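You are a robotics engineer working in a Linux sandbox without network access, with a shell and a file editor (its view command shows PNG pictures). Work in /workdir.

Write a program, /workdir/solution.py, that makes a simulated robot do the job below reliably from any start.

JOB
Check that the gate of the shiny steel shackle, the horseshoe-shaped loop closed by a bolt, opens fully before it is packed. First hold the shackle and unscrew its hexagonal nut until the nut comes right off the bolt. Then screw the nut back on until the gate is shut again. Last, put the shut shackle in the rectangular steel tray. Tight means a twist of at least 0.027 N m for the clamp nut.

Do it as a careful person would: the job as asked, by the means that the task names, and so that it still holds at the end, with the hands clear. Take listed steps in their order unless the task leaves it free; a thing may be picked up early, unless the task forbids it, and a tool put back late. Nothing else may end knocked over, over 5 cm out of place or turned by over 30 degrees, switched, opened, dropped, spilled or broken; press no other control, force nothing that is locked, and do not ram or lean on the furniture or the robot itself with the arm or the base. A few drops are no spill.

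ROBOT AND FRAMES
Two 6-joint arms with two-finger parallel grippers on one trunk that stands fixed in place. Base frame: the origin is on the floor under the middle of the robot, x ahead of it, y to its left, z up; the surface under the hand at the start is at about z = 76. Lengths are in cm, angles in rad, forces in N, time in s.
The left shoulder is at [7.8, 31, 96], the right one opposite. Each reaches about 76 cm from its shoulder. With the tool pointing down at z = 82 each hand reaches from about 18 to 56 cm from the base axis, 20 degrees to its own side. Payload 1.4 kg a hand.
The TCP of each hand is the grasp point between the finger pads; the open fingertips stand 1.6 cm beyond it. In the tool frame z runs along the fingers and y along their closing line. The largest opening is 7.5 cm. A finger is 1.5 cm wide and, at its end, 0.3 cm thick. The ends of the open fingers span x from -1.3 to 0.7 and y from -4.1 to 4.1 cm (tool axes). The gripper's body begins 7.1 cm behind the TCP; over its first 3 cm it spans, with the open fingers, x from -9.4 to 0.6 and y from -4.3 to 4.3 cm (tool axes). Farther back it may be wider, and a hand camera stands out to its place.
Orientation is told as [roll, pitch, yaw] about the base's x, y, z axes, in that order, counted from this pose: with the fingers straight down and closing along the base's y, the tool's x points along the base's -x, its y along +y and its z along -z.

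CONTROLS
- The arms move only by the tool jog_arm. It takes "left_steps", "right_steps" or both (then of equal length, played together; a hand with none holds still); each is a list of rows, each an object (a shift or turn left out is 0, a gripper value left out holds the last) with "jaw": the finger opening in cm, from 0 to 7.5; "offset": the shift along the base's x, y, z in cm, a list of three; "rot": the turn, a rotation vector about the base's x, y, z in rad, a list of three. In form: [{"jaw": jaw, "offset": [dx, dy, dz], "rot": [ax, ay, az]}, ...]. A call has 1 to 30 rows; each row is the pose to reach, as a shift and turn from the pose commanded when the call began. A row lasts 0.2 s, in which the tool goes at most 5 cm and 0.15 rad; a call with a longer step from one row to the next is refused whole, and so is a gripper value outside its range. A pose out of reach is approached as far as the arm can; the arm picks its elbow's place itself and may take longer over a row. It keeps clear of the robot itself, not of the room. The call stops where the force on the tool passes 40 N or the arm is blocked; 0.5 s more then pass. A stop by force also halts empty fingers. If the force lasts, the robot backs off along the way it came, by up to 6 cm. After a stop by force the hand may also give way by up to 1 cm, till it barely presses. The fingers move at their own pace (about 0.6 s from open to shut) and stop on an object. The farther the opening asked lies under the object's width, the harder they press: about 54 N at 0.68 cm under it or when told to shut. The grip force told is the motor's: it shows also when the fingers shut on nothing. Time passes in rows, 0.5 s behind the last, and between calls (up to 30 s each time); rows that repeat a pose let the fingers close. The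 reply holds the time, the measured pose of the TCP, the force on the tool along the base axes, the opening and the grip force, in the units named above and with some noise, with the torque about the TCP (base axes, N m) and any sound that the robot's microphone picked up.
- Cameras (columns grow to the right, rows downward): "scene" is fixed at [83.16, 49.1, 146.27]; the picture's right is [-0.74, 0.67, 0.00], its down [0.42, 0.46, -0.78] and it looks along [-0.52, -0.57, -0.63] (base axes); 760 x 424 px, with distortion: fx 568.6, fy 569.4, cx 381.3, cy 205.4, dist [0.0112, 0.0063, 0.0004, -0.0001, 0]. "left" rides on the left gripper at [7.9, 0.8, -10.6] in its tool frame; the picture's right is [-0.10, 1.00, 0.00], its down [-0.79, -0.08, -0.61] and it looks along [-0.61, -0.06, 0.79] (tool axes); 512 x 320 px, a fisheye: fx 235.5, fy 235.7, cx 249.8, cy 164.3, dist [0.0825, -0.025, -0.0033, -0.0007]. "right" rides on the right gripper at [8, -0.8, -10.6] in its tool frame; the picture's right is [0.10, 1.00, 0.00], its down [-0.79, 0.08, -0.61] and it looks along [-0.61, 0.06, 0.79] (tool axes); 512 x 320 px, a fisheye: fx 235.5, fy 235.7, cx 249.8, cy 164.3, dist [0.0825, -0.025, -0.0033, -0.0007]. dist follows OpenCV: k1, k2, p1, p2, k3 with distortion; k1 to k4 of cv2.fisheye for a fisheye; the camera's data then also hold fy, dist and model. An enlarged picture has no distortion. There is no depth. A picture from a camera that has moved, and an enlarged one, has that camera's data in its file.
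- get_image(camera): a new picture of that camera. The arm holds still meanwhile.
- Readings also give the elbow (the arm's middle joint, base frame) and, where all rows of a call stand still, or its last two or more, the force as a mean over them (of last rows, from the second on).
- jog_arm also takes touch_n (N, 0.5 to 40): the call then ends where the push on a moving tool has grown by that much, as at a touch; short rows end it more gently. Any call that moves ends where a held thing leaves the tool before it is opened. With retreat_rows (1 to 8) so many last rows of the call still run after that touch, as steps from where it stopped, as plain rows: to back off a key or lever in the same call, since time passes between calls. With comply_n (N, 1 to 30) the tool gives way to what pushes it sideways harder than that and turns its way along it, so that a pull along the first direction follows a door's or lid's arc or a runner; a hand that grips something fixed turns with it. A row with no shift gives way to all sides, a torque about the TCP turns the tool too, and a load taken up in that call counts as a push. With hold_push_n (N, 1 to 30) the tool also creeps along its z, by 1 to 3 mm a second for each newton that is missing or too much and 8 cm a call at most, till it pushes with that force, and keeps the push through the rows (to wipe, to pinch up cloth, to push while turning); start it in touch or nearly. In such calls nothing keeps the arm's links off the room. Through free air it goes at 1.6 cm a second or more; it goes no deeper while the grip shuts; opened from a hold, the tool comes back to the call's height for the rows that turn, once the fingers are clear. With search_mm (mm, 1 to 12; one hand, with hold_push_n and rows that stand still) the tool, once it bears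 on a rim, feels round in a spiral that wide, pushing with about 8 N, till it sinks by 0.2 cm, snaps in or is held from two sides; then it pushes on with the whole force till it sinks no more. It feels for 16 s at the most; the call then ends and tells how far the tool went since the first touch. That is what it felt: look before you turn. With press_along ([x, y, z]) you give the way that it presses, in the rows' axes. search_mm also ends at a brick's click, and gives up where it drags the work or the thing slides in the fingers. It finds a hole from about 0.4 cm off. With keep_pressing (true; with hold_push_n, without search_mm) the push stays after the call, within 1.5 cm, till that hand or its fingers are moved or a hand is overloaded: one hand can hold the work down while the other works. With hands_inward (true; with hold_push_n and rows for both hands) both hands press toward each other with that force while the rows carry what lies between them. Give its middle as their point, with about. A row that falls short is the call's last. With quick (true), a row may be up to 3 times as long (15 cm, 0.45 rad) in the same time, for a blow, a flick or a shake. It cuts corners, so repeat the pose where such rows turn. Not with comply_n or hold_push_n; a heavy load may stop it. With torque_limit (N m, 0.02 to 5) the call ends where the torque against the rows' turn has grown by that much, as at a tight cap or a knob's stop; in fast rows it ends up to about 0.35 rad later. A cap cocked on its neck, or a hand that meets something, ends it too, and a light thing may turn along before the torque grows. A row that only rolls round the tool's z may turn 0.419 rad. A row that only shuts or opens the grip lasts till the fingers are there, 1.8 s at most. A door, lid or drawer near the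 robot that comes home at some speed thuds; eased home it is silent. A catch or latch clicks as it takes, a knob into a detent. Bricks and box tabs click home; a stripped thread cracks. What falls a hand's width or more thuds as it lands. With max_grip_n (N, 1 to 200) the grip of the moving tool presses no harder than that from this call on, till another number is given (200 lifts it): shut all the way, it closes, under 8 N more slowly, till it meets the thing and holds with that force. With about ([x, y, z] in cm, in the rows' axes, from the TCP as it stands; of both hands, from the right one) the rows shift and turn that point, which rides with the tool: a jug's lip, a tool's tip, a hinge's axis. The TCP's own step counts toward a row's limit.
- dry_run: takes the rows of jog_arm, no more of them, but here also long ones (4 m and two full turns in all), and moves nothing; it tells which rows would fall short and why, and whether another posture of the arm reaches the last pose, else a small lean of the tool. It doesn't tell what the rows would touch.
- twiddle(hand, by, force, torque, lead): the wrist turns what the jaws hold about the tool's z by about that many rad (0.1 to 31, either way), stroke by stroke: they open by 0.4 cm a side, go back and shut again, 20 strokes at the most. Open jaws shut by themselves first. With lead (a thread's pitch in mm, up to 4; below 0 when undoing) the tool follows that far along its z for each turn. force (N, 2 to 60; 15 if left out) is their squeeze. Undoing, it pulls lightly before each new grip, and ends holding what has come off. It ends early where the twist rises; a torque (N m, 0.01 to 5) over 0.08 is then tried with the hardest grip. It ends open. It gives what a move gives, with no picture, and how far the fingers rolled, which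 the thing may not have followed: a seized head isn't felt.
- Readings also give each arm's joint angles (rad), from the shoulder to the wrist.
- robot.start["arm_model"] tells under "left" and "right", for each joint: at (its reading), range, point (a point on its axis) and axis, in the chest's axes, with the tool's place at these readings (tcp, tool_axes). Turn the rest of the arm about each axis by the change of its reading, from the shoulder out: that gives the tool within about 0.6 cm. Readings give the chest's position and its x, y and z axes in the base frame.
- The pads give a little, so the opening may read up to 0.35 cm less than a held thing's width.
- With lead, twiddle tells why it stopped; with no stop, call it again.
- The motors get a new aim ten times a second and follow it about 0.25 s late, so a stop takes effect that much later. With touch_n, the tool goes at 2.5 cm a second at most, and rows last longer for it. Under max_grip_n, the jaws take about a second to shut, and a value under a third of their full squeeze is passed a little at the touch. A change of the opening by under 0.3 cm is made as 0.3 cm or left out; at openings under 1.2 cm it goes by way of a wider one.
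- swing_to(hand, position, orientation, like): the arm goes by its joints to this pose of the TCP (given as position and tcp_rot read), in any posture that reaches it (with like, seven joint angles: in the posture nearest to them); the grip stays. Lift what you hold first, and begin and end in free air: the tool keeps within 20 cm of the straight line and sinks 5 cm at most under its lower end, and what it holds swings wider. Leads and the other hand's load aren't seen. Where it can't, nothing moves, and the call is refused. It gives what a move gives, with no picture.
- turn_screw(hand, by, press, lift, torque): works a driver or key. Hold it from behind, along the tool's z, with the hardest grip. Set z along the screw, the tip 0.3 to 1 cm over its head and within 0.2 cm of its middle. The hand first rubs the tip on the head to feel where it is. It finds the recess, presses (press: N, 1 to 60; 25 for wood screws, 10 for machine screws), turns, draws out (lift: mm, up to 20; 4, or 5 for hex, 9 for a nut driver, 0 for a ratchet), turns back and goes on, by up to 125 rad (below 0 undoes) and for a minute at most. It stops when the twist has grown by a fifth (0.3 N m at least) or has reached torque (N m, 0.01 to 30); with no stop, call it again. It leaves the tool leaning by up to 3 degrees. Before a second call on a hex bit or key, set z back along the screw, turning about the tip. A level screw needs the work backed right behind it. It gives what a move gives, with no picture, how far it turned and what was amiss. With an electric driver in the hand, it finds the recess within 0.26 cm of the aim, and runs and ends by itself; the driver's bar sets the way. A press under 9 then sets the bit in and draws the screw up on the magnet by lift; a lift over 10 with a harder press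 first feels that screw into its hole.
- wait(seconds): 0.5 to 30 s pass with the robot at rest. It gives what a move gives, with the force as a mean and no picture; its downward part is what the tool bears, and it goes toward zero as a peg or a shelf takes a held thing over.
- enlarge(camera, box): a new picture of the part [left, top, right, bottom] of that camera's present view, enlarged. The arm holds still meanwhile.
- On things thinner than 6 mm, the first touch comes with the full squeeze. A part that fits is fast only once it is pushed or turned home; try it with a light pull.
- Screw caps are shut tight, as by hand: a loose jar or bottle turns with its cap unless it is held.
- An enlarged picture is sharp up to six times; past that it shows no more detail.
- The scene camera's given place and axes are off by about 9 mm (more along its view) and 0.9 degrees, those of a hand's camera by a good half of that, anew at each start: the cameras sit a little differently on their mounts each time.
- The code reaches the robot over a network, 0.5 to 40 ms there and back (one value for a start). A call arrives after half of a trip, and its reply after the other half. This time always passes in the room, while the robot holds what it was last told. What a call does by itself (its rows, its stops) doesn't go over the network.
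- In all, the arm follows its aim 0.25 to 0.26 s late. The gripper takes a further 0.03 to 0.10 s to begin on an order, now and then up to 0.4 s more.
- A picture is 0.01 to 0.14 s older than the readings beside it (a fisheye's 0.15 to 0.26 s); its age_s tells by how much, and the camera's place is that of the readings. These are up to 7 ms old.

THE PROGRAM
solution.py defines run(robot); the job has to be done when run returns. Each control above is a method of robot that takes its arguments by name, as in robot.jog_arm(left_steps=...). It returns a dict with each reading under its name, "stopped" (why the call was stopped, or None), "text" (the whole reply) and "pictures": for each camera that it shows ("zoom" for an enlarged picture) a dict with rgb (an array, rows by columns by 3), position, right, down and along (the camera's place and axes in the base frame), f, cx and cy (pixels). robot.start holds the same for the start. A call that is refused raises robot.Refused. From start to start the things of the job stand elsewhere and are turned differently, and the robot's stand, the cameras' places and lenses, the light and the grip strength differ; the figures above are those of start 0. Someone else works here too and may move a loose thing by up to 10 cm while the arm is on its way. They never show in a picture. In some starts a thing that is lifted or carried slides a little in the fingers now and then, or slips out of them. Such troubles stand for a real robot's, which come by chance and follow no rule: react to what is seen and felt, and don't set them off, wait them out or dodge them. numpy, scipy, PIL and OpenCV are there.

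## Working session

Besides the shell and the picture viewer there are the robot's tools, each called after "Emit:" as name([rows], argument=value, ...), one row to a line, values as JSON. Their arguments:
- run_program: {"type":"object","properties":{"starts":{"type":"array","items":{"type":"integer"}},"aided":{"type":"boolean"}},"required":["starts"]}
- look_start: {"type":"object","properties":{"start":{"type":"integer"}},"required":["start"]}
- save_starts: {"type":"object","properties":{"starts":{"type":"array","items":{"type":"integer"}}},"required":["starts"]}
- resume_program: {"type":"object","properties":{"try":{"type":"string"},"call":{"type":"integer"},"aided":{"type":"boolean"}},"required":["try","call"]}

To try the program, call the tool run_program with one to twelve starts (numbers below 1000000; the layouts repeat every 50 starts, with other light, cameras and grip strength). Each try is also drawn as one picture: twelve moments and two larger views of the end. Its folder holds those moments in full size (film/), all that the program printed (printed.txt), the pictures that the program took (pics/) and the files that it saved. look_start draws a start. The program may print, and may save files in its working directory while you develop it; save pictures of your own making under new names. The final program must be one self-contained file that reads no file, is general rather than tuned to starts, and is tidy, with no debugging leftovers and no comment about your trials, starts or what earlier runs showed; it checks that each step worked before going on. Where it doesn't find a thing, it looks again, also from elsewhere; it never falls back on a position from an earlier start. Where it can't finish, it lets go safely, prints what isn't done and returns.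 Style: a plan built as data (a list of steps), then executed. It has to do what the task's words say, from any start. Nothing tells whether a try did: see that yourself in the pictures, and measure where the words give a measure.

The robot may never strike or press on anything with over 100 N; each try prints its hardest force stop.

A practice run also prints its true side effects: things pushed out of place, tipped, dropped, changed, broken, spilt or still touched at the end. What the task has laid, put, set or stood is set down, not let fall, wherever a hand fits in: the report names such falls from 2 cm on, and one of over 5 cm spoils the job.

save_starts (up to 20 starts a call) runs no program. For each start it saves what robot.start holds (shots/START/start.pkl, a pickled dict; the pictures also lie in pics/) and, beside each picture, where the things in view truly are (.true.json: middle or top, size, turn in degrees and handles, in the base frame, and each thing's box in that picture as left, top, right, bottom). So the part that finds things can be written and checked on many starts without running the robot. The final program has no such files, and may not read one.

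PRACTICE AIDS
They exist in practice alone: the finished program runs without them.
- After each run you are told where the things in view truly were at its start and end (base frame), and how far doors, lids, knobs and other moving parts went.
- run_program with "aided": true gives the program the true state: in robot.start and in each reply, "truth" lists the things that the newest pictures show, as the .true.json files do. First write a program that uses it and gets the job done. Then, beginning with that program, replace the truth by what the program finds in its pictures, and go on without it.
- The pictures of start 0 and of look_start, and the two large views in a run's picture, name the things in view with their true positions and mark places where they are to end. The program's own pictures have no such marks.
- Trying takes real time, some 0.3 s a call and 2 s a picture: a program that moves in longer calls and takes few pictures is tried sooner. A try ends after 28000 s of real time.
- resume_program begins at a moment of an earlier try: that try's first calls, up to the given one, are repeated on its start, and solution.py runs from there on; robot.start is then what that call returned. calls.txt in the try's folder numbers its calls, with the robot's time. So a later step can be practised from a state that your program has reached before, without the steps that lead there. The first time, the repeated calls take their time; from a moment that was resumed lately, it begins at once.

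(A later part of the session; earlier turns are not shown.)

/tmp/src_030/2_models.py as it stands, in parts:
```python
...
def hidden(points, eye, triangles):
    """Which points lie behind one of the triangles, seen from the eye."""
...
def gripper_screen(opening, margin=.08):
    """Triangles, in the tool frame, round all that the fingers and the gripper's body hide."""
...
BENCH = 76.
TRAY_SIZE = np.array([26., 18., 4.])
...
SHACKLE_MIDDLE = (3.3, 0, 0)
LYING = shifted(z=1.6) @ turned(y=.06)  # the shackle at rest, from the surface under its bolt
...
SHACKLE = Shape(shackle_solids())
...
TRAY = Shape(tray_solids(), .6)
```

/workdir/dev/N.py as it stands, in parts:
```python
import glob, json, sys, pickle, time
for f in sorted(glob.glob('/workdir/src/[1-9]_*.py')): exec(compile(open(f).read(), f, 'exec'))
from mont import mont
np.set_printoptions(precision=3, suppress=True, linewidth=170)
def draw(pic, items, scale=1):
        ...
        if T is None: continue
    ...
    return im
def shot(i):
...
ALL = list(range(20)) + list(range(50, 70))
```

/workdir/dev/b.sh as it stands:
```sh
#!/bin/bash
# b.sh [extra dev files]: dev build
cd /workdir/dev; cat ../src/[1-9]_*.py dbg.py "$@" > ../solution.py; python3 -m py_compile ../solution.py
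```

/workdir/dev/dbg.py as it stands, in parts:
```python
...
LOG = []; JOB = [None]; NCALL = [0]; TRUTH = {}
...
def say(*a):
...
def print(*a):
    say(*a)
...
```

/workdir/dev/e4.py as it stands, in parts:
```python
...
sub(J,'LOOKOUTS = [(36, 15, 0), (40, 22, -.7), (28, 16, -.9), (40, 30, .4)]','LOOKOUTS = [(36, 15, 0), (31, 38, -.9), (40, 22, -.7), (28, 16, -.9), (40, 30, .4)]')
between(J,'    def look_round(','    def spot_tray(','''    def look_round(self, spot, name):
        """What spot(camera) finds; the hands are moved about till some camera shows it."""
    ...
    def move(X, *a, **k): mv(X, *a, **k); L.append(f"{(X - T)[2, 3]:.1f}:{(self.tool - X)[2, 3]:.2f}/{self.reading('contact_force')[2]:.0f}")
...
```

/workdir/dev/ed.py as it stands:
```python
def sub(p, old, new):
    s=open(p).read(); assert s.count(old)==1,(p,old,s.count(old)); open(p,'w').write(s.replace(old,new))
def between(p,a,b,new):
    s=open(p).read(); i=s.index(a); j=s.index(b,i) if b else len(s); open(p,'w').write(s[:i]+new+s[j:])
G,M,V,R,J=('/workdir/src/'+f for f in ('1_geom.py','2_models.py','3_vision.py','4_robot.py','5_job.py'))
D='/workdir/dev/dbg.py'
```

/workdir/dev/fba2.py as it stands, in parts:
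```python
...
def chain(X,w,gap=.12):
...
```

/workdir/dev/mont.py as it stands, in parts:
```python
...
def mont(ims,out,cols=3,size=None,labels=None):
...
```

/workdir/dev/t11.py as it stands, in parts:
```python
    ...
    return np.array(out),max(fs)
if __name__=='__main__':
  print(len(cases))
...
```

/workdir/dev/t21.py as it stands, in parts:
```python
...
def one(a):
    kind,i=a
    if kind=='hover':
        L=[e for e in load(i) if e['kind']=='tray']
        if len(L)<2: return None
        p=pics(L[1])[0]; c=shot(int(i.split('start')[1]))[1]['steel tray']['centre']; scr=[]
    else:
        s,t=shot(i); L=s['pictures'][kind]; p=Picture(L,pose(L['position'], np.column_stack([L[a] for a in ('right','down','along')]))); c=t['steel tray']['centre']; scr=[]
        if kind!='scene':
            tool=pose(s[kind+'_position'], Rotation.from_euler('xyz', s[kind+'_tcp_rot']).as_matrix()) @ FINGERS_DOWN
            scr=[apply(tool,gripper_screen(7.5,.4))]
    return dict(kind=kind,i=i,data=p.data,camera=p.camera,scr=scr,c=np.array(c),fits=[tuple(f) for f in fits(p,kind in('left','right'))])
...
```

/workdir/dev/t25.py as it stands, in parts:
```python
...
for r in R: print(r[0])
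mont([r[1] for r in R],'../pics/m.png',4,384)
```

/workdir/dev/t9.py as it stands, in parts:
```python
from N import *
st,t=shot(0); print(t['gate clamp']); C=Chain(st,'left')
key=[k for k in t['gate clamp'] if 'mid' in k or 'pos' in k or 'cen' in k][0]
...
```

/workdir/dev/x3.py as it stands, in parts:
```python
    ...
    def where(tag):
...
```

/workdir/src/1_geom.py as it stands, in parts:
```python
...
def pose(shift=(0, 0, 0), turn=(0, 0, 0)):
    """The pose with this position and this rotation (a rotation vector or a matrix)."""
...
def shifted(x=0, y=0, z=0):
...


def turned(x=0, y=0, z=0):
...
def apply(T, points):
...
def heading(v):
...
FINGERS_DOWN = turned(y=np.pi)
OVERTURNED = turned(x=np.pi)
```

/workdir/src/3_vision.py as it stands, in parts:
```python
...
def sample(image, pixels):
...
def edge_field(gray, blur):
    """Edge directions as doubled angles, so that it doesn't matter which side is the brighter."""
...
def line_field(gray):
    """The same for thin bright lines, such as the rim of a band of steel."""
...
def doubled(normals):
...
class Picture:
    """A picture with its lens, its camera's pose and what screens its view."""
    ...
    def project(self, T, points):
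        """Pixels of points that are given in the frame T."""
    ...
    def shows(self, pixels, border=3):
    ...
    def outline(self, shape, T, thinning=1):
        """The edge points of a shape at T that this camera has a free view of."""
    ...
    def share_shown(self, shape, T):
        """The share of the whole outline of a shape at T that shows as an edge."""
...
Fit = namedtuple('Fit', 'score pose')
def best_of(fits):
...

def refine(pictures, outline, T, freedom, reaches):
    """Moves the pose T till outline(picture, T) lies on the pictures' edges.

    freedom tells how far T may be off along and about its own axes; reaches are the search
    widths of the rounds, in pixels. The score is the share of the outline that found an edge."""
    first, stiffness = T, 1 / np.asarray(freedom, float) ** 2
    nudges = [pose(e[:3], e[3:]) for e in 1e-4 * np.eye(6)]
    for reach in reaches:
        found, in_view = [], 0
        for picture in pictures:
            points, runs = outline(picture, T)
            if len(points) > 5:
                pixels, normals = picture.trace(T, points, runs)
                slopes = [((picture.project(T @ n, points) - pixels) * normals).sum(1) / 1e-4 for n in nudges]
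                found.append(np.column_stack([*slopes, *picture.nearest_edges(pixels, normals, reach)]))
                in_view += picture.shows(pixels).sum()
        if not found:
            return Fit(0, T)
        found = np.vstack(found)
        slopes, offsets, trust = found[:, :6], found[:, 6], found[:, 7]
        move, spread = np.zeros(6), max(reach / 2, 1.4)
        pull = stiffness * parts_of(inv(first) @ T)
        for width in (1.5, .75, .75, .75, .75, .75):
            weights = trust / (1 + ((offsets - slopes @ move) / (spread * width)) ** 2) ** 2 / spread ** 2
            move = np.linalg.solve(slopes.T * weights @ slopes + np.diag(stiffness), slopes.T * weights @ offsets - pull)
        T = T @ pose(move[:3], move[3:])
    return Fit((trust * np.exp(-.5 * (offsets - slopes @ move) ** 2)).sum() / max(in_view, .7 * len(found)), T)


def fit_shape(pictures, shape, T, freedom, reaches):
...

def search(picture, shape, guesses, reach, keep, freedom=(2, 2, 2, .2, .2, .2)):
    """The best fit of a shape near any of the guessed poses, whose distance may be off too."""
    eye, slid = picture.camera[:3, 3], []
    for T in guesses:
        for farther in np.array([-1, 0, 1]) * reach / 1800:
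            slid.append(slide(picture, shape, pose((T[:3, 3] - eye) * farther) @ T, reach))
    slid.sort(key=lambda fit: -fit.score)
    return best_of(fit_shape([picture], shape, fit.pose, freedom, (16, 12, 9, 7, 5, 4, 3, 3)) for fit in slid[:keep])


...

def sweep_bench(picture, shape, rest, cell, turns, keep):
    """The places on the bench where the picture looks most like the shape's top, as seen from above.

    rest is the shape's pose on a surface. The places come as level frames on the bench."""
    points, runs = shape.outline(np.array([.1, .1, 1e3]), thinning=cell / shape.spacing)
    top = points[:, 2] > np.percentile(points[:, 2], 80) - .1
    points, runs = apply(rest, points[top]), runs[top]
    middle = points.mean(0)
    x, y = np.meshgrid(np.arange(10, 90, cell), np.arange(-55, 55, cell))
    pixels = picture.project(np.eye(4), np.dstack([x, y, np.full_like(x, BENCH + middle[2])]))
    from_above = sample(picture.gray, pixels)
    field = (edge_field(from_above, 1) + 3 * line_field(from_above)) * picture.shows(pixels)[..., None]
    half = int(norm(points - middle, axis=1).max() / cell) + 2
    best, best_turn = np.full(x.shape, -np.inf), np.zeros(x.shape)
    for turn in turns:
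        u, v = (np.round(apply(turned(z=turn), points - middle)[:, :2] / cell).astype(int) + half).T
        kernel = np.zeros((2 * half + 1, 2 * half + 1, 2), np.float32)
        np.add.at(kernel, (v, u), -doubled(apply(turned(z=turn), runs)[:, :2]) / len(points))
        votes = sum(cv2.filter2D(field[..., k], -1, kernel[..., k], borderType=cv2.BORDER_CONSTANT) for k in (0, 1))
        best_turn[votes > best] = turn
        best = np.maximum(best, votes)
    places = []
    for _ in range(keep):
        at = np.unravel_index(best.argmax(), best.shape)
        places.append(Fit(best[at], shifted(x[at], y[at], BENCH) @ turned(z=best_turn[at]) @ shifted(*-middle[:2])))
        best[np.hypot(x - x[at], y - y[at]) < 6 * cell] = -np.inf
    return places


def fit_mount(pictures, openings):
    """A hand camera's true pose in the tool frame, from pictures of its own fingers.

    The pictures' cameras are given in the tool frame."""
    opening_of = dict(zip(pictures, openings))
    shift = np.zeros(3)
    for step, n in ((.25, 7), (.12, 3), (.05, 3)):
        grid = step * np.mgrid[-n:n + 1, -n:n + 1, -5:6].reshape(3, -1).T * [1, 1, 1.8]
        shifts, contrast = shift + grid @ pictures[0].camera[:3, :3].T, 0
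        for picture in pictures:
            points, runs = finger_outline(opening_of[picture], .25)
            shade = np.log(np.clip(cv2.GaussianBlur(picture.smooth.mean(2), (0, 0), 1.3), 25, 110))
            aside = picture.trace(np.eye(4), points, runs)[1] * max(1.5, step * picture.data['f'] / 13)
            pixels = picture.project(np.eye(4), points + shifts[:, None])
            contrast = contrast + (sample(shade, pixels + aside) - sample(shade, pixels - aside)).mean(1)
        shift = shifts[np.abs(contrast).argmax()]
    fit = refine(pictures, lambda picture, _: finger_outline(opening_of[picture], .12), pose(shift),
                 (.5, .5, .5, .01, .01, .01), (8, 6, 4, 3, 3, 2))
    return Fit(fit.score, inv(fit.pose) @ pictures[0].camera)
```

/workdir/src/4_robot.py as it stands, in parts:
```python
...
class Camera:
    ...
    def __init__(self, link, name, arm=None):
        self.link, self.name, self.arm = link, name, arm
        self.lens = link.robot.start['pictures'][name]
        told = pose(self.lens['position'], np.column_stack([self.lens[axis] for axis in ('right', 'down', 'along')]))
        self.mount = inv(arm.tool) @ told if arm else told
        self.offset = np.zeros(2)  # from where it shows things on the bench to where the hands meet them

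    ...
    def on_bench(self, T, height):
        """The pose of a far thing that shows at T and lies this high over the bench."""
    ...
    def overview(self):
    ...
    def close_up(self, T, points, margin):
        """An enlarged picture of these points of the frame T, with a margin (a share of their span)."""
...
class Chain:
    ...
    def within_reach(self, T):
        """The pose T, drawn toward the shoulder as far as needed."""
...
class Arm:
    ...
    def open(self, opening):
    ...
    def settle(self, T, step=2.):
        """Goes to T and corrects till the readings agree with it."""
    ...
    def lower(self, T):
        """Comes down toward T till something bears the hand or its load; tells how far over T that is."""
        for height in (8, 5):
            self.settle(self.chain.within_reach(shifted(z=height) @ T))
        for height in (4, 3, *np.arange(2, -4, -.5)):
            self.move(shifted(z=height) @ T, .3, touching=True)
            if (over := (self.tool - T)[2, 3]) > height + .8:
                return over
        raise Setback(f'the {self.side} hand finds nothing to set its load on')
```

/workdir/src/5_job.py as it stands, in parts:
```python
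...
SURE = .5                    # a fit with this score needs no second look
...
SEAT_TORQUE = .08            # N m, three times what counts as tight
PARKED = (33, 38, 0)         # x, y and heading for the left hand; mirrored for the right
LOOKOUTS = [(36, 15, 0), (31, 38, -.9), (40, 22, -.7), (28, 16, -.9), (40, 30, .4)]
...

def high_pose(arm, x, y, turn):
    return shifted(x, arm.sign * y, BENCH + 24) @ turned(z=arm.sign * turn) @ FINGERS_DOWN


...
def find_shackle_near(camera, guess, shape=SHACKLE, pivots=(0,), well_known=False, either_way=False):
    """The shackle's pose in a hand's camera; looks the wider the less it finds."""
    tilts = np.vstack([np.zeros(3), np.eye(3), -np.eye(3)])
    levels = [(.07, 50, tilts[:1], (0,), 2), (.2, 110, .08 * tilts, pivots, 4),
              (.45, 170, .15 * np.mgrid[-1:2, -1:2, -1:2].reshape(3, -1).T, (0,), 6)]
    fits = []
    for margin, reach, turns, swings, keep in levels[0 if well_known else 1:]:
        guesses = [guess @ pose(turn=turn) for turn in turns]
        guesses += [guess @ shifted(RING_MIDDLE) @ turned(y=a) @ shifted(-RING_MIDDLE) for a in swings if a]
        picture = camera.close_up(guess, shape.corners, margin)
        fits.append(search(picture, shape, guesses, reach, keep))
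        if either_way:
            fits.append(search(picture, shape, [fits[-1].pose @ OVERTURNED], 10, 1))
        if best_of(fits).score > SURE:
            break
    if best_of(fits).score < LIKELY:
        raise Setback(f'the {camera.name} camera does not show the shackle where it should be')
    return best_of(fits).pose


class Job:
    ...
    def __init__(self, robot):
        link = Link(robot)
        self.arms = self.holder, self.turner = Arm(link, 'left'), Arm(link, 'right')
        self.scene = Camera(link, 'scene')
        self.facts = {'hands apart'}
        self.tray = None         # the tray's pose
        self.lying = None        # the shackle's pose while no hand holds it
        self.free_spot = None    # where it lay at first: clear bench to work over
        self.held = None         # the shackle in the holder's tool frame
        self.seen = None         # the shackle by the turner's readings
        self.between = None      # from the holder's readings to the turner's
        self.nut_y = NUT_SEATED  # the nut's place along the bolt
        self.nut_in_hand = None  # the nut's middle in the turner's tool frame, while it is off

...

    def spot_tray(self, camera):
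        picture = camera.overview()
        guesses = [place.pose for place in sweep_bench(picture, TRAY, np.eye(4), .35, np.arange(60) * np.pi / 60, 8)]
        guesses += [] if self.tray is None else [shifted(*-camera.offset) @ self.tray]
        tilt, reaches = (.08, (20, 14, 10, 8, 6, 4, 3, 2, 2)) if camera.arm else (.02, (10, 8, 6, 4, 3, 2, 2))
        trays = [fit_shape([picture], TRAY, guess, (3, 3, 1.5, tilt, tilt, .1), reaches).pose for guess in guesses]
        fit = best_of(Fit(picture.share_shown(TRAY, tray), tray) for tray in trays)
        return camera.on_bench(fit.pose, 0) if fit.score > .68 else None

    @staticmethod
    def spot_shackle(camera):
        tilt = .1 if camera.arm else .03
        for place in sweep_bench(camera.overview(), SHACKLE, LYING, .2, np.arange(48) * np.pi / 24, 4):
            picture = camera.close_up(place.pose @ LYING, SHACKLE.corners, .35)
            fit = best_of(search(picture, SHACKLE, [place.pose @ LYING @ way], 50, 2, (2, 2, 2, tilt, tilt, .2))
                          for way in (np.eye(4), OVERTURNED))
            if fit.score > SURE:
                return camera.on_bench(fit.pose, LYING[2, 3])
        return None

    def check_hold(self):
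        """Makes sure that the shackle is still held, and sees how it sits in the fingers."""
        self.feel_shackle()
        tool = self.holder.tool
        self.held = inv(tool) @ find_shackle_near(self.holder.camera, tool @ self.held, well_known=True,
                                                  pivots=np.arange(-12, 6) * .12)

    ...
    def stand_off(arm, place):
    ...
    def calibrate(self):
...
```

View /workdir/pics/m.png

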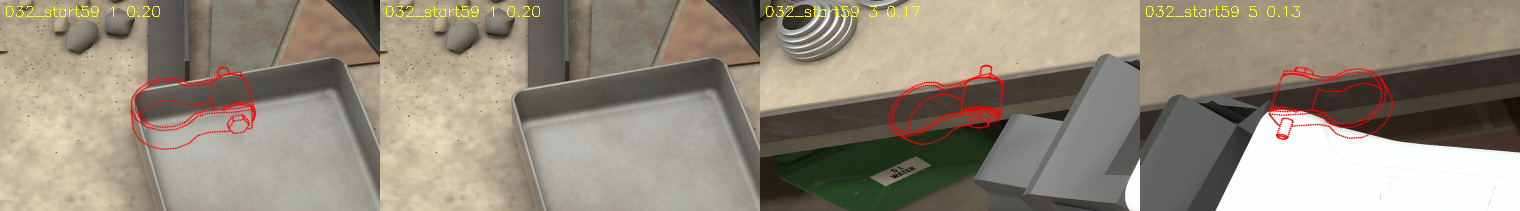

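```bash
cd /workdir/dev; cat > t27.py <<'E'
from N import *
def data():
    out=[]
    for i in ALL:
        s,t=shot(i); c=np.array(t['gate clamp']['centre'])
        for k in ('scene','left','right'):
            L=s['pictures'][k]; scr=[]
            if k!='scene': scr=[apply(pose(s[k+'_position'], Rotation.from_euler('xyz', s[k+'_tcp_rot']).as_matrix()) @ FINGERS_DOWN,gripper_screen(7.5))]
            p=Picture(L,pose(L['position'], np.column_stack([L[a] for a in ('right','down','along')])),scr)
            pts=c+np.mgrid[-4:5:2,-2:3:2,0:1].reshape(3,-1).T
            vis=(p.shows(p.project(np.eye(4),pts))&~(hidden(pts,p.camera[:3,3],scr[0]) if scr else np.zeros(len(pts),bool))).mean()
            if vis>.85: out.append((i,k,L,p.camera,scr,c))
    return out
def one(a):
    i,k,L,C,scr,c=a; p=Picture(L,C,scr)
    P=sweep_bench(p,SHACKLE,LYING,.2,np.arange(48)*np.pi/24,40)
    d=[norm(apply(x.pose,SHACKLE_MIDDLE)[:2]-c[:2])<5.5 and x.pose[0,0]>.9 for x in P]
    r=d.index(True) if True in d else 99
    return k,i,r
if __name__=='__main__':
    from multiprocessing import Pool
    D=data(); R=Pool(8).map(one,D)
    for k in ('scene','left','right'): print(k,sum(r[0]==k for r in R),[(i,r) for kk,i,r in R if kk==k and r>0])
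    ims=[];lab=[]
    for (i,k,L,C,scr,c),r in zip(D,R):
        if r[2]>0:
            p=Picture(L,C); x,y=np.meshgrid(np.arange(-12,12,.125)+c[0],np.arange(-12,12,.125)+c[1])
            ims.append(sample(p.rgb,p.project(np.eye(4),np.dstack([x,y,0*x+78.5]))));lab.append(str(r))
    mont(ims[:24],'../pics/m.png',8,None,lab)
E
time python3 t27.py
```

```text
scene 40 [(17, 1), (59, 99), (60, 5), (66, 4), (68, 9)]
left 26 [(0, 99), (1, 99), (2, 99), (4, 19), (6, 99), (7, 6), (9, 99), (11, 36), (12, 99), (13, 4), (18, 17), (50, 99), (51, 99), (52, 36), (54, 99), (55, 99), (57, 99), (59, 99), (60, 99), (61, 31), (62, 99), (63, 99), (67, 2), (69, 99)]
right 3 [(16, 99), (50, 6), (66, 99)]
real	0m38.299s
user	1m14.898s
sys	0m0.633s
```

View /workdir/pics/m.png

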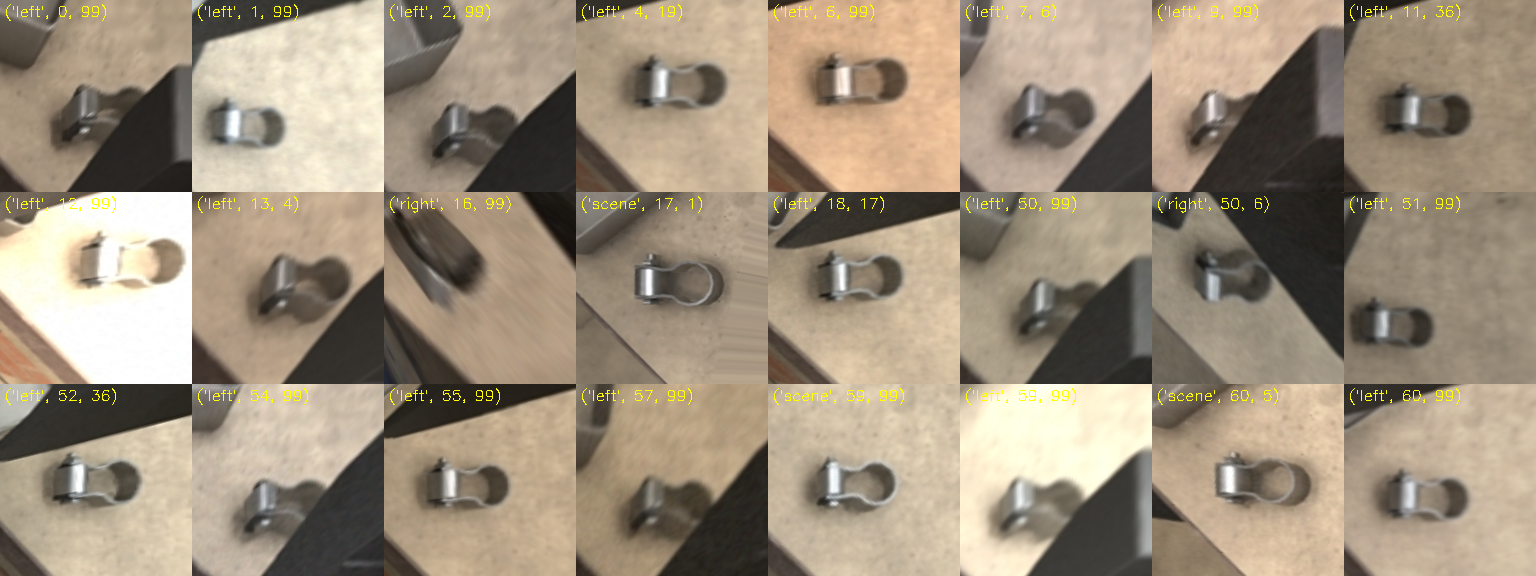

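```bash
cd /workdir/dev; cat > t28.py <<'E'
from t27 import *
def lumps(picture, keep, k, sig, eps, r0):
    cell=.3
    x, y = np.meshgrid(np.arange(10, 90, cell), np.arange(-55, 55, cell))
    pixels = picture.project(np.eye(4), np.dstack([x, y, np.full_like(x, BENCH + 1.5)]))
    f = edge_field(sample(picture.gray, pixels)*eps, .1) * picture.shows(pixels)[..., None]
    s=norm(f,axis=2); B=lambda a,w: cv2.GaussianBlur(a,(0,0),w/cell)
    iso=B(s,sig)-norm(B(f,sig),axis=2)
    best=B(iso,2)-k*B(iso,r0)
    out=[]
    for _ in range(keep):
        at = np.unravel_index(best.argmax(), best.shape); out.append(np.array([x[at],y[at]]))
        best[np.hypot(x - x[at], y - y[at]) < 7] = -np.inf
    return out
D=data()
def test(par):
    R=[]
    for i,k,L,C,scr,c in D:
        d=[norm(q-c[:2])<(6 if k=='scene' else 9) for q in lumps(Picture(L,C,scr),12,*par)]
        R.append((k,i,d.index(True) if True in d else 12))
    return f'{par} '+' | '.join(k+str(np.bincount([r for kk,i,r in R if kk==k],minlength=13)) for k in ('scene','left'))
from multiprocessing import Pool
for r in Pool(8).map(test,list(product((1,1.5,2),(1,2),(1,.5),(6,)))+[(2,1.5,.5,4.5),(2,1.5,.5,8),(2,1.5,.3,6),(1.5,.6,.5,6)]): print(r)
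E
time python3 t28.py
```

```text
(1, 1, 1, 6) scene[36  4  0  0  0  0  0  0  0  0  0  0  0] | left[21  2  3  0  0  0  0  0  0  0  0  0  0]
(1, 1, 0.5, 6) scene[38  2  0  0  0  0  0  0  0  0  0  0  0] | left[25  0  1  0  0  0  0  0  0  0  0  0  0]
(1, 2, 1, 6) scene[38  2  0  0  0  0  0  0  0  0  0  0  0] | left[25  1  0  0  0  0  0  0  0  0  0  0  0]
(1, 2, 0.5, 6) scene[39  1  0  0  0  0  0  0  0  0  0  0  0] | left[25  1  0  0  0  0  0  0  0  0  0  0  0]
(1.5, 1, 1, 6) scene[36  3  0  1  0  0  0  0  0  0  0  0  0] | left[17  3  4  1  1  0  0  0  0  0  0  0  0]
(1.5, 1, 0.5, 6) scene[37  3  0  0  0  0  0  0  0  0  0  0  0] | left[21  4  1  0  0  0  0  0  0  0  0  0  0]
(1.5, 2, 1, 6) scene[34  6  0  0  0  0  0  0  0  0  0  0  0] | left[21  5  0  0  0  0  0  0  0  0  0  0  0]
(1.5, 2, 0.5, 6) scene[40  0  0  0  0  0  0  0  0  0  0  0  0] | left[23  3  0  0  0  0  0  0  0  0  0  0  0]
(2, 1, 1, 6) scene[30  4  3  1  2  0  0  0  0  0  0  0  0] | left[7 3 2 2 3 3 3 2 1 0 0 0 0]
(2, 1, 0.5, 6) scene[36  4  0  0  0  0  0  0  0  0  0  0  0] | left[12  7  4  2  1  0  0  0  0  0  0  0  0]
(2, 2, 1, 6) scene[10 10  4  1  1  0  0  0  0  0  0  0 14] | left[0 6 4 5 3 3 0 1 0 1 0 0 3]
(2, 2, 0.5, 6) scene[36  2  1  1  0  0  0  0  0  0  0  0  0] | left[8 7 4 4 2 1 0 0 0 0 0 0 0]
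(2, 1.5, 0.5, 4.5) scene[ 1  1  5  2  5  2  1  2  0  0  0  0 21] | left[ 0  0  0  0  0  1  0  0  0  0  0  0 25]
(2, 1.5, 0.5, 8) scene[40  0  0  0  0  0  0  0  0  0  0  0  0] | left[25  1  0  0  0  0  0  0  0  0  0  0  0]
(2, 1.5, 0.3, 6) scene[38  2  0  0  0  0  0  0  0  0  0  0  0] | left[11  6  5  4  0  0  0  0  0  0  0  0  0]
(1.5, 0.6, 0.5, 6) scene[35  5  0  0  0  0  0  0  0  0  0  0  0] | left[17  6  3  0  0  0  0  0  0  0  0  0  0]
real	0m18.556s
user	0m32.860s
sys	0m3.506s
```

```bash
cd /workdir/dev; cat > e5.py <<'E'
from ed import *
between(V,'def sweep_bench(','def fit_mount(','''def from_above(picture, cell, height):
    """A grid of points this high over the bench, their shades in the picture, and which of them it shows."""
    grid = np.dstack(np.meshgrid(np.arange(10, 90, cell), np.arange(-55, 55, cell), BENCH + height))
    pixels = picture.project(np.eye(4), grid)
    return grid, sample(picture.gray, pixels), picture.shows(pixels)[..., None]


def peaks(grid, merit, count, apart):
    """The indices of the best points of a grid that lie at least so far apart."""
    for _ in range(count):
        at = np.unravel_index(merit.argmax(), merit.shape)
        merit = np.where(norm(grid - grid[at], axis=2) < apart, -np.inf, merit)
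        yield at


def find_lumps(picture, count):
    """Level frames where a small thing stands out on the bench: edges of all directions, with few around."""
    def blurred(image, width):
        return cv2.GaussianBlur(image, (0, 0), width / .3)
    grid, shades, shown = from_above(picture, .3, 1.5)
    field = edge_field(shades / 2, .1) * shown
    mixed = blurred(norm(field, axis=2), 2) - norm(blurred(field, 2), axis=2)
    return [shifted(*grid[at][:2], BENCH) for at in peaks(grid, blurred(mixed, 2) - blurred(mixed, 6), count, 7)]


def find_rims(picture, count, cell=.35):
    """The poses on the bench at which the tray's rim would best match the picture."""
    points, runs = TRAY.outline(np.array([.1, .1, 1e3]), thinning=cell / TRAY.spacing)
    points, runs = (v[points[:, 2] > TRAY_SIZE[2] - .1] for v in (points, runs))
    grid, shades, shown = from_above(picture, cell, TRAY_SIZE[2])
    field = (edge_field(shades, 1) + 3 * line_field(shades)) * shown
    half = int(norm(TRAY_SIZE) / 2 / cell) + 2
    turns, votes = [turned(z=k * np.pi / 60) for k in range(60)], []
    for turn in turns:
        u, v = (np.round(apply(turn, points)[:, :2] / cell).astype(int) + half).T
        kernel = np.zeros((2 * half + 1, 2 * half + 1, 2), np.float32)
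        np.add.at(kernel, (v, u), -doubled(apply(turn, runs)[:, :2]))
        votes.append(sum(cv2.filter2D(field[..., k], -1, kernel[..., k], borderType=cv2.BORDER_CONSTANT) for k in (0, 1)))
    best_turn = np.argmax(votes, 0)
    return [shifted(*grid[at][:2], BENCH) @ turns[best_turn[at]] for at in peaks(grid, np.max(votes, 0), count, 2)]


''')
between(J,'    def spot_tray(','    def check_hold(','''    def spot_tray(self, camera):
        """The tray's pose, if it shows clearly, or fairly well at a place that another look bears out."""
        picture = camera.overview()
        hints = [T for by, T in [(None, self.tray), *self.glimpses.items()] if by is not camera and T is not None]
        guesses = find_rims(picture, 8) + [shifted(*-camera.offset) @ T for T in hints]
        tilt, reaches = (.08, (20, 14, 10, 8, 6, 4, 3, 2, 2)) if camera.arm else (.02, (10, 8, 6, 4, 3, 2, 2))
        trays = [fit_shape([picture], TRAY, guess, (3, 3, 1.5, tilt, tilt, .1), reaches).pose for guess in guesses]
        fit = best_of(Fit(picture.share_shown(TRAY, tray), tray) for tray in trays)
        tray = self.glimpses[camera] = camera.on_bench(fit.pose, 0)
        borne_out = any(norm((tray - T)[:2, 3]) < 3 for T in hints)
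        return tray if fit.score > (.52 if borne_out else .68) else None

    @staticmethod
    def spot_shackle(camera):
        """The pose of the lying shackle, if a close look at one of the things on the bench shows it."""
        tilt = .1 if camera.arm else .03
        for lump in find_lumps(camera.overview(), 5):
            picture = camera.close_up(lump, [(7, 0, 1), (-7, 0, 1), (0, 7, 1), (0, -7, 1)], .15)
            guesses = [lump @ turned(z=k * np.pi / 12) @ inv(pose(SHACKLE_MIDDLE)) @ LYING for k in range(24)]
            fit = search(picture, SHACKLE, guesses, 120, 5, (2, 2, 2, tilt, tilt, .2), either_way=True)
            if fit.score > SURE:
                return camera.on_bench(fit.pose, LYING[2, 3])
        return None

''')
sub(V,'''freedom=(2, 2, 2, .2, .2, .2)):''','''freedom=(2, 2, 2, .2, .2, .2), either_way=False):''')
sub(V,'''    return best_of(fit_shape([picture], shape, fit.pose, freedom, (16, 12, 9, 7, 5, 4, 3, 3)) for fit in slid[:keep])
''','''    reaches = (16, 12, 9, 7, 5, 4, 3, 3)
    fits = [fit_shape([picture], shape, fit.pose, freedom, reaches) for fit in slid[:keep]]
    if either_way:
        fits.append(fit_shape([picture], shape, best_of(fits).pose @ OVERTURNED, freedom, reaches))
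    return best_of(fits)
''')
sub(J,'''        fits.append(search(picture, shape, guesses, reach, keep))
        if either_way:
            fits.append(search(picture, shape, [fits[-1].pose @ OVERTURNED], 10, 1))
''','''        fits.append(search(picture, shape, guesses, reach, keep, either_way=either_way))
''')
sub(J,'''        self.lying = None  ''','''        self.glimpses = {}       # where each camera last seemed to show the tray
        self.lying = None  ''')
between(J,'PARKED = ','LEANS = ','''PARKED = (33, 38, 0, 0)      # x, y, heading and lean for the left hand; mirrored for the right
LOOKOUTS = [(36, 15, 0, 0), (46, 12, -.4, .35), (31, 32, -.9, -.1), (36, -3, -.8, .35), (48, 26, 0, .3)]
''')
sub(J,'''def high_pose(arm, x, y, turn):
    return shifted(x, arm.sign * y, BENCH + 24) @ turned(z=arm.sign * turn) @ FINGERS_DOWN''','''def high_pose(arm, x, y, turn, lean):
    return shifted(x, arm.sign * y, BENCH + 24) @ turned(z=arm.sign * turn) @ turned(y=-lean) @ FINGERS_DOWN''')
sub(R,'''        for height in (8, 5):
            self.settle(self.chain.within_reach(shifted(z=height) @ T))
        for height in (4, 3, *np.arange(2, -4, -.5)):
            self.move(shifted(z=height) @ T, .3, touching=True)
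            if (over := (self.tool - T)[2, 3]) > height + .8:''','''        for height in (8, 6.5, 5):
            self.move(self.chain.within_reach(shifted(z=height) @ T))
        for height in np.arange(4, -5, -.6):
            self.move(shifted(z=height) @ T, .3, touching=True)
            if (over := (self.tool - T)[2, 3]) > height + 1.2:''')
E
python3 e5.py; cat > x8.py <<'E'
def exp(self):
    def both(tag, cam):
        self.tray = None; self.glimpses = {}
        t = self.spot_tray(cam); sc = LOG[-1]['fit'][0]; n = NCALL[0]; s = self.spot_shackle(cam)
        say('RES', tag, f'tray {sc:.2f}', self.glimpses[cam][:2, 3].round(1), 'shackle', NCALL[0] - n - 1, None if s is None else (round(float(LOG[-1]['fit'][0]), 2), apply(s, SHACKLE_MIDDLE)[:2].round(1).tolist(), round(float(heading(s[:, 0])), 2), round(s[2, 2])))
    both('scene', self.scene); self.calibrate()
    for arm in self.arms:
        for k, l in enumerate([PARKED] + LOOKOUTS):
            try: self.stand_off(arm, l)
            except Setback as e: say('RES', e)
            both(f'{arm.side}{k}', arm.camera); self.stand_off(arm, PARKED)
    raise SystemExit
PLAN = [PLAN[0]._replace(action=exp, gives='x', needed_for='x')]
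E
./b.sh x8.py
```

```text
(no output)
```

Emit:
run_program(starts=[66,59,61])

```text
start 66: the program ran to its end; ended at 136 s after 78 calls; force stops 0; side effects: none; picture: runs/033_start66/film.png
truly, at the start (base frame, cm): gate clamp middle [50.0, 9.6, 77.4], turned 0.0 degrees; steel tray middle [25.6, -12.0, 78.0], turned 58.0 degrees; rusty plate middle [39.8, -37.3, 76.1], turned -135.0 degrees; scrap plate middle [46.2, -30.9, 76.1], turned -135.0 degrees; angle iron middle [52.3, -25.3, 77.7], turned 126.0 degrees; cement flake middle [51.3, -44.2, 76.2], turned -32.0 degrees; cement flake middle [49.1, -49.6, 76.2], turned 3.0 degrees; clamp nut middle [46.7, 7.4, 77.6], turned 0.0 degrees; stone chip middle [55.9, -23.3, 76.8], turned -104.0 degrees; stone chip middle [57.0, -39.6, 76.4], turned -112.0 degrees; stone chip middle [57.5, -20.0, 76.7], turned -78.0 degrees; stone chip middle [60.7, -40.1, 76.4], turned -36.0 degrees; gear wheel middle [41.8, -65.9, 80.0], turned -135.0 degrees; square bar middle [56.6, -57.4, 76.7], turned -135.0 degrees; wire offcut middle [54.6, -61.1, 77.6], turned -137.0 degrees; stone chip middle [63.8, -15.1, 76.3], turned -170.0 degrees
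truly, at the end (base frame, cm): gate clamp middle [50.0, 9.6, 77.4], turned 0.0 degrees; steel tray middle [25.6, -12.0, 78.0], turned 58.0 degrees; rusty plate middle [39.8, -37.3, 76.1], turned -135.0 degrees; scrap plate middle [46.2, -30.9, 76.1], turned -135.0 degrees; cement flake middle [51.3, -44.2, 76.2], turned -32.0 degrees; cement flake middle [49.1, -49.6, 76.2], turned 3.0 degrees; cement flake middle [52.7, -42.1, 76.1], turned -5.0 degrees; angle iron middle [52.3, -25.3, 77.7], turned 126.0 degrees; cement flake middle [53.2, -51.0, 76.2], turned -10.0 degrees; stone chip middle [57.0, -39.6, 76.4], turned -112.0 degrees; cement flake middle [55.8, -49.2, 76.2], turned -24.0 degrees; cement flake middle [57.1, -46.4, 76.2], turned -57.0 degrees; gear wheel middle [41.8, -65.9, 80.0], turned -135.0 degrees; stone chip middle [55.9, -23.3, 76.8], turned -104.0 degrees; stone chip middle [60.7, -40.1, 76.4], turned -36.0 degrees; stone chip middle [58.4, -26.3, 76.5], turned -125.0 degrees
[78] real 189 cpu 60

start 59: the program ran to its end; ended at 156 s after 87 calls; force stops 0; side effects: none; picture: runs/033_start59/film.png
truly, at the start (base frame, cm): gate clamp middle [57.1, 2.6, 77.4], turned 0.0 degrees; steel tray middle [40.0, -19.7, 78.0], turned 138.0 degrees; rusty plate middle [46.9, -44.4, 76.1], turned -135.0 degrees; scrap plate middle [53.3, -38.0, 76.1], turned -135.0 degrees; angle iron middle [59.4, -32.4, 77.7], turned 126.0 degrees; stone chip middle [63.0, -30.4, 76.8], turned -104.0 degrees; stone chip middle [64.6, -27.0, 76.7], turned -78.0 degrees; stone chip middle [65.5, -33.4, 76.5], turned -125.0 degrees; stone chip middle [68.6, -35.3, 76.4], turned -41.0 degrees; cement flake middle [58.4, -51.3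, 76.2], turned -32.0 degrees
truly, at the end (base frame, cm): gate clamp middle [57.1, 2.6, 77.4], turned 0.0 degrees; steel tray middle [40.0, -19.7, 78.0], turned 138.0 degrees; rusty plate middle [46.9, -44.4, 76.1], turned -135.0 degrees; scrap plate middle [53.3, -38.0, 76.1], turned -135.0 degrees; angle iron middle [59.4, -32.4, 77.7], turned 126.0 degrees; cement flake middle [58.4, -51.3, 76.2], turned -32.0 degrees; cement flake middle [59.8, -49.2, 76.1], turned -5.0 degrees; cement flake middle [56.2, -56.7, 76.2], turned 3.0 degrees; stone chip middle [63.0, -30.4, 76.8], turned -104.0 degrees; stone chip middle [64.1, -46.7, 76.4], turned -112.0 degrees; stone chip middle [65.5, -33.4, 76.5], turned -125.0 degrees; stone chip middle [64.6, -27.0, 76.7], turned -78.0 degrees; polish tin middle [21.9, -70.0, 77.4], turned -135.0 degrees; cement flake middle [60.2, -58.1, 76.2], turned -10.0 degrees; cement flake middle [62.8, -56.3, 76.2], turned -24.0 degrees; stone chip middle [68.4, -41.3, 76.4], turned -121.0 degrees
[87] real 213 cpu 87

start 61: the program ran to its end; ended at 175 s after 93 calls; force stops 0; side effects: none; picture: runs/033_start61/film.png
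truly, at the start (base frame, cm): gate clamp middle [64.1, 9.6, 77.4], turned 0.0 degrees; steel tray middle [45.6, -8.8, 78.0], turned 107.0 degrees; clamp nut middle [60.8, 7.4, 77.6], turned 0.0 degrees; rusty plate middle [54.0, -37.3, 76.1], turned -135.0 degrees; scrap plate middle [60.4, -30.9, 76.1], turned -135.0 degrees; angle iron middle [66.5, -25.3, 77.7], turned 126.0 degrees
truly, at the end (base frame, cm): gate clamp middle [64.1, 9.6, 77.4], turned 0.0 degrees; steel tray middle [45.6, -8.8, 78.0], turned 107.0 degrees; rusty plate middle [54.0, -37.3, 76.1], turned -135.0 degrees; polish tin middle [29.0, -62.9, 77.4], turned -135.0 degrees; scrap plate middle [60.4, -30.9, 76.1], turned -135.0 degrees; wax tin middle [35.7, -71.1, 77.7], turned -135.0 degrees; cement flake middle [63.2, -49.7, 76.2], turned 3.0 degrees; cement flake middle [65.5, -44.2, 76.2], turned -32.0 degrees; angle iron middle [66.5, -25.3, 77.7], turned 126.0 degrees; gear wheel middle [55.9, -65.9, 80.0], turned -135.0 degrees
[93] real 241 cpu 107
```

```bash
cd /workdir/runs; for d in 033_*; do echo $d; grep "RES\|>>" $d/log.txt | cut -d' ' -f4- | cut -c1-200; done
```

```text
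033_start59
scene tray 0.88 [ 39.4 -19.1] shackle 1 (0.74, [56.5, 2.9], -0.01, 1)
left0 tray 0.48 [35.3 16.6] shackle 1 (0.76, [57.3, 4.3], 0.02, 1)
left1 tray 0.89 [ 40.6 -20.1] shackle 1 (0.67, [57.8, 2.7], 0.01, 1)
left2 tray 0.88 [ 40.8 -20.9] shackle 1 (0.72, [58.0, 2.2], 0.02, 1)
left3 tray 0.40 [38.9 19. ] shackle 5 None
left4 tray 0.80 [ 40.5 -21.6] shackle 1 (0.74, [57.6, 2.0], 0.02, 1)
left5 tray 0.37 [54.6 31.9] shackle 1 (0.73, [58.1, 2.9], 0.02, 1)
right0 tray 0.84 [ 40.8 -21.2] shackle 1 (0.74, [58.5, 0.2], -0.04, 1)
right1 tray 0.84 [ 40.2 -19.8] shackle 5 None
right2 tray 0.39 [52.2 -6.3] shackle 1 (0.72, [58.6, 3.6], -0.04, 1)
right3 tray 0.70 [ 40.6 -20.9] shackle 5 None
right4 tray 0.46 [66.2 37.9] shackle 1 (0.72, [57.5, 3.3], -0.04, 1)
right5 tray 0.44 [54.3 -7.1] shackle 1 (0.75, [59.2, 3.0], -0.04, 1)
033_start61
scene tray 0.89 [46.5 -8. ] shackle 1 (0.76, [65.0, 11.0], 0.0, 1)
left0 tray 0.87 [49.5 -8.4] shackle 5 None
left1 tray 0.83 [46.7 -8.4] shackle 1 (0.71, [63.6, 12.0], 0.08, 1)
left2 tray 0.89 [ 46.6 -10.1] shackle 1 (0.72, [63.5, 10.6], 0.07, 1)
left3 tray 0.51 [48.2 -7.7] shackle 5 None
left4 tray 0.76 [44.9 -8.7] shackle 1 (0.75, [61.4, 11.2], 0.07, 1)
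left5 tray 0.56 [ 48.4 -11. ] shackle 1 (0.73, [65.3, 10.2], 0.07, 1)
right0 tray 0.70 [ 47.1 -10. ] shackle 2 (0.76, [66.2, 9.5], -0.0, 1)
right1 tray 0.88 [47.3 -7.7] shackle 5 None
right2 tray 0.62 [47.5 -7.1] shackle 2 (0.69, [67.9, 13.5], -0.0, 1)
right3 tray 0.67 [47.6 -8.6] shackle 5 None
right4 tray 0.55 [46.7 -6.3] shackle 1 (0.68, [67.6, 14.0], -0.0, 1)
right5 tray 0.63 [48.1 -8.5] shackle 1 (0.75, [67.5, 12.1], -0.0, 1)
033_start66
scene tray 0.77 [ 26.6 -12.6] shackle 1 (0.75, [51.0, 9.4], -0.0, 1)
left0 tray 0.37 [42.3 10.8] shackle 1 (0.72, [51.5, 12.3], 0.04, 1)
left1 tray 0.59 [ 27.7 -12.7] shackle 1 (0.69, [51.5, 9.7], 0.04, 1)
left2 tray 0.35 [ 27.8 -14.5] shackle 1 (0.64, [51.5, 8.7], 0.04, 1)
left3 tray 0.32 [50.1 11.8] shackle 1 (0.71, [51.8, 10.9], 0.04, 1)
left4 tray 0.54 [ 26.9 -15.4] shackle 1 (0.72, [50.3, 8.2], 0.04, 1)
left5 tray 0.34 [61.7 23.4] shackle 1 (0.65, [52.1, 9.7], 0.05, 1)
right0 tray 0.60 [ 25.  -11.7] shackle 1 (0.78, [49.0, 10.2], 0.01, 1)
right1 tray 0.39 [ 24.4 -12.5] shackle 1 (0.73, [49.0, 9.5], 0.01, 1)
right2 tray 0.25 [60.2 19.5] shackle 1 (0.74, [49.3, 9.5], 0.01, 1)
right3 tray 0.59 [ 24.5 -11.9] shackle 1 (0.73, [48.6, 9.1], 0.01, 1)
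right4 tray 0.41 [78.3 39.7] shackle 1 (0.72, [49.5, 9.4], 0.01, 1)
right5 tray 0.30 [ 77.5 -27.4] shackle 1 (0.63, [49.2, 9.7], 0.01, 1)
```

```bash
cd /workdir/dev; ./b.sh; cat > sm.py <<'E'
# sm.py RUN : one line per try
import sys,glob,re,numpy as np
for d in sorted(glob.glob(f'/workdir/runs/{sys.argv[1]}_*'),key=lambda d:int(d.split('start')[1])):
    L=open(d+'/log.txt').read().split('\n')
    g=lambda p:[m.group(1) for l in L if (m:=re.search(p,l))]
    H=[np.array(h.split(),float) for h in g(r'HELD \[(.*?)\]')]
    dh=np.abs(np.array(H)-H[0]).max(0) if H else np.zeros(6)
    mn=lambda p:min(map(float,g(p)),default=0)
    print(d.split('start')[1].rjust(4),'slip',''.join(x[0] for x in g(r'SLIPON (\w+)')),'pull',''.join(x[0] for x in g(r'PULL (\w+)')),'turns',len(g(r'(TURNED)')),'y',g(r'TURNED \w+ (\S+)')[-1:],
      f'held {dh[:3].max():.2f} {dh[3:].max():.2f}','min sight',mn(r'sight \d+ (\S+)'),'hold',mn(r'check_hold \d+ (\S+)'),'nut',mn(r'NUT (\S+)'),'conf',g(r'confirm \d+ (\S+)'),'tray',' '.join(g(r'TRAY (\w+ \S+)')).replace('scene ','s').replace('right ','r').replace('left ','l')[:60])
E
```

```text
(no output)
```

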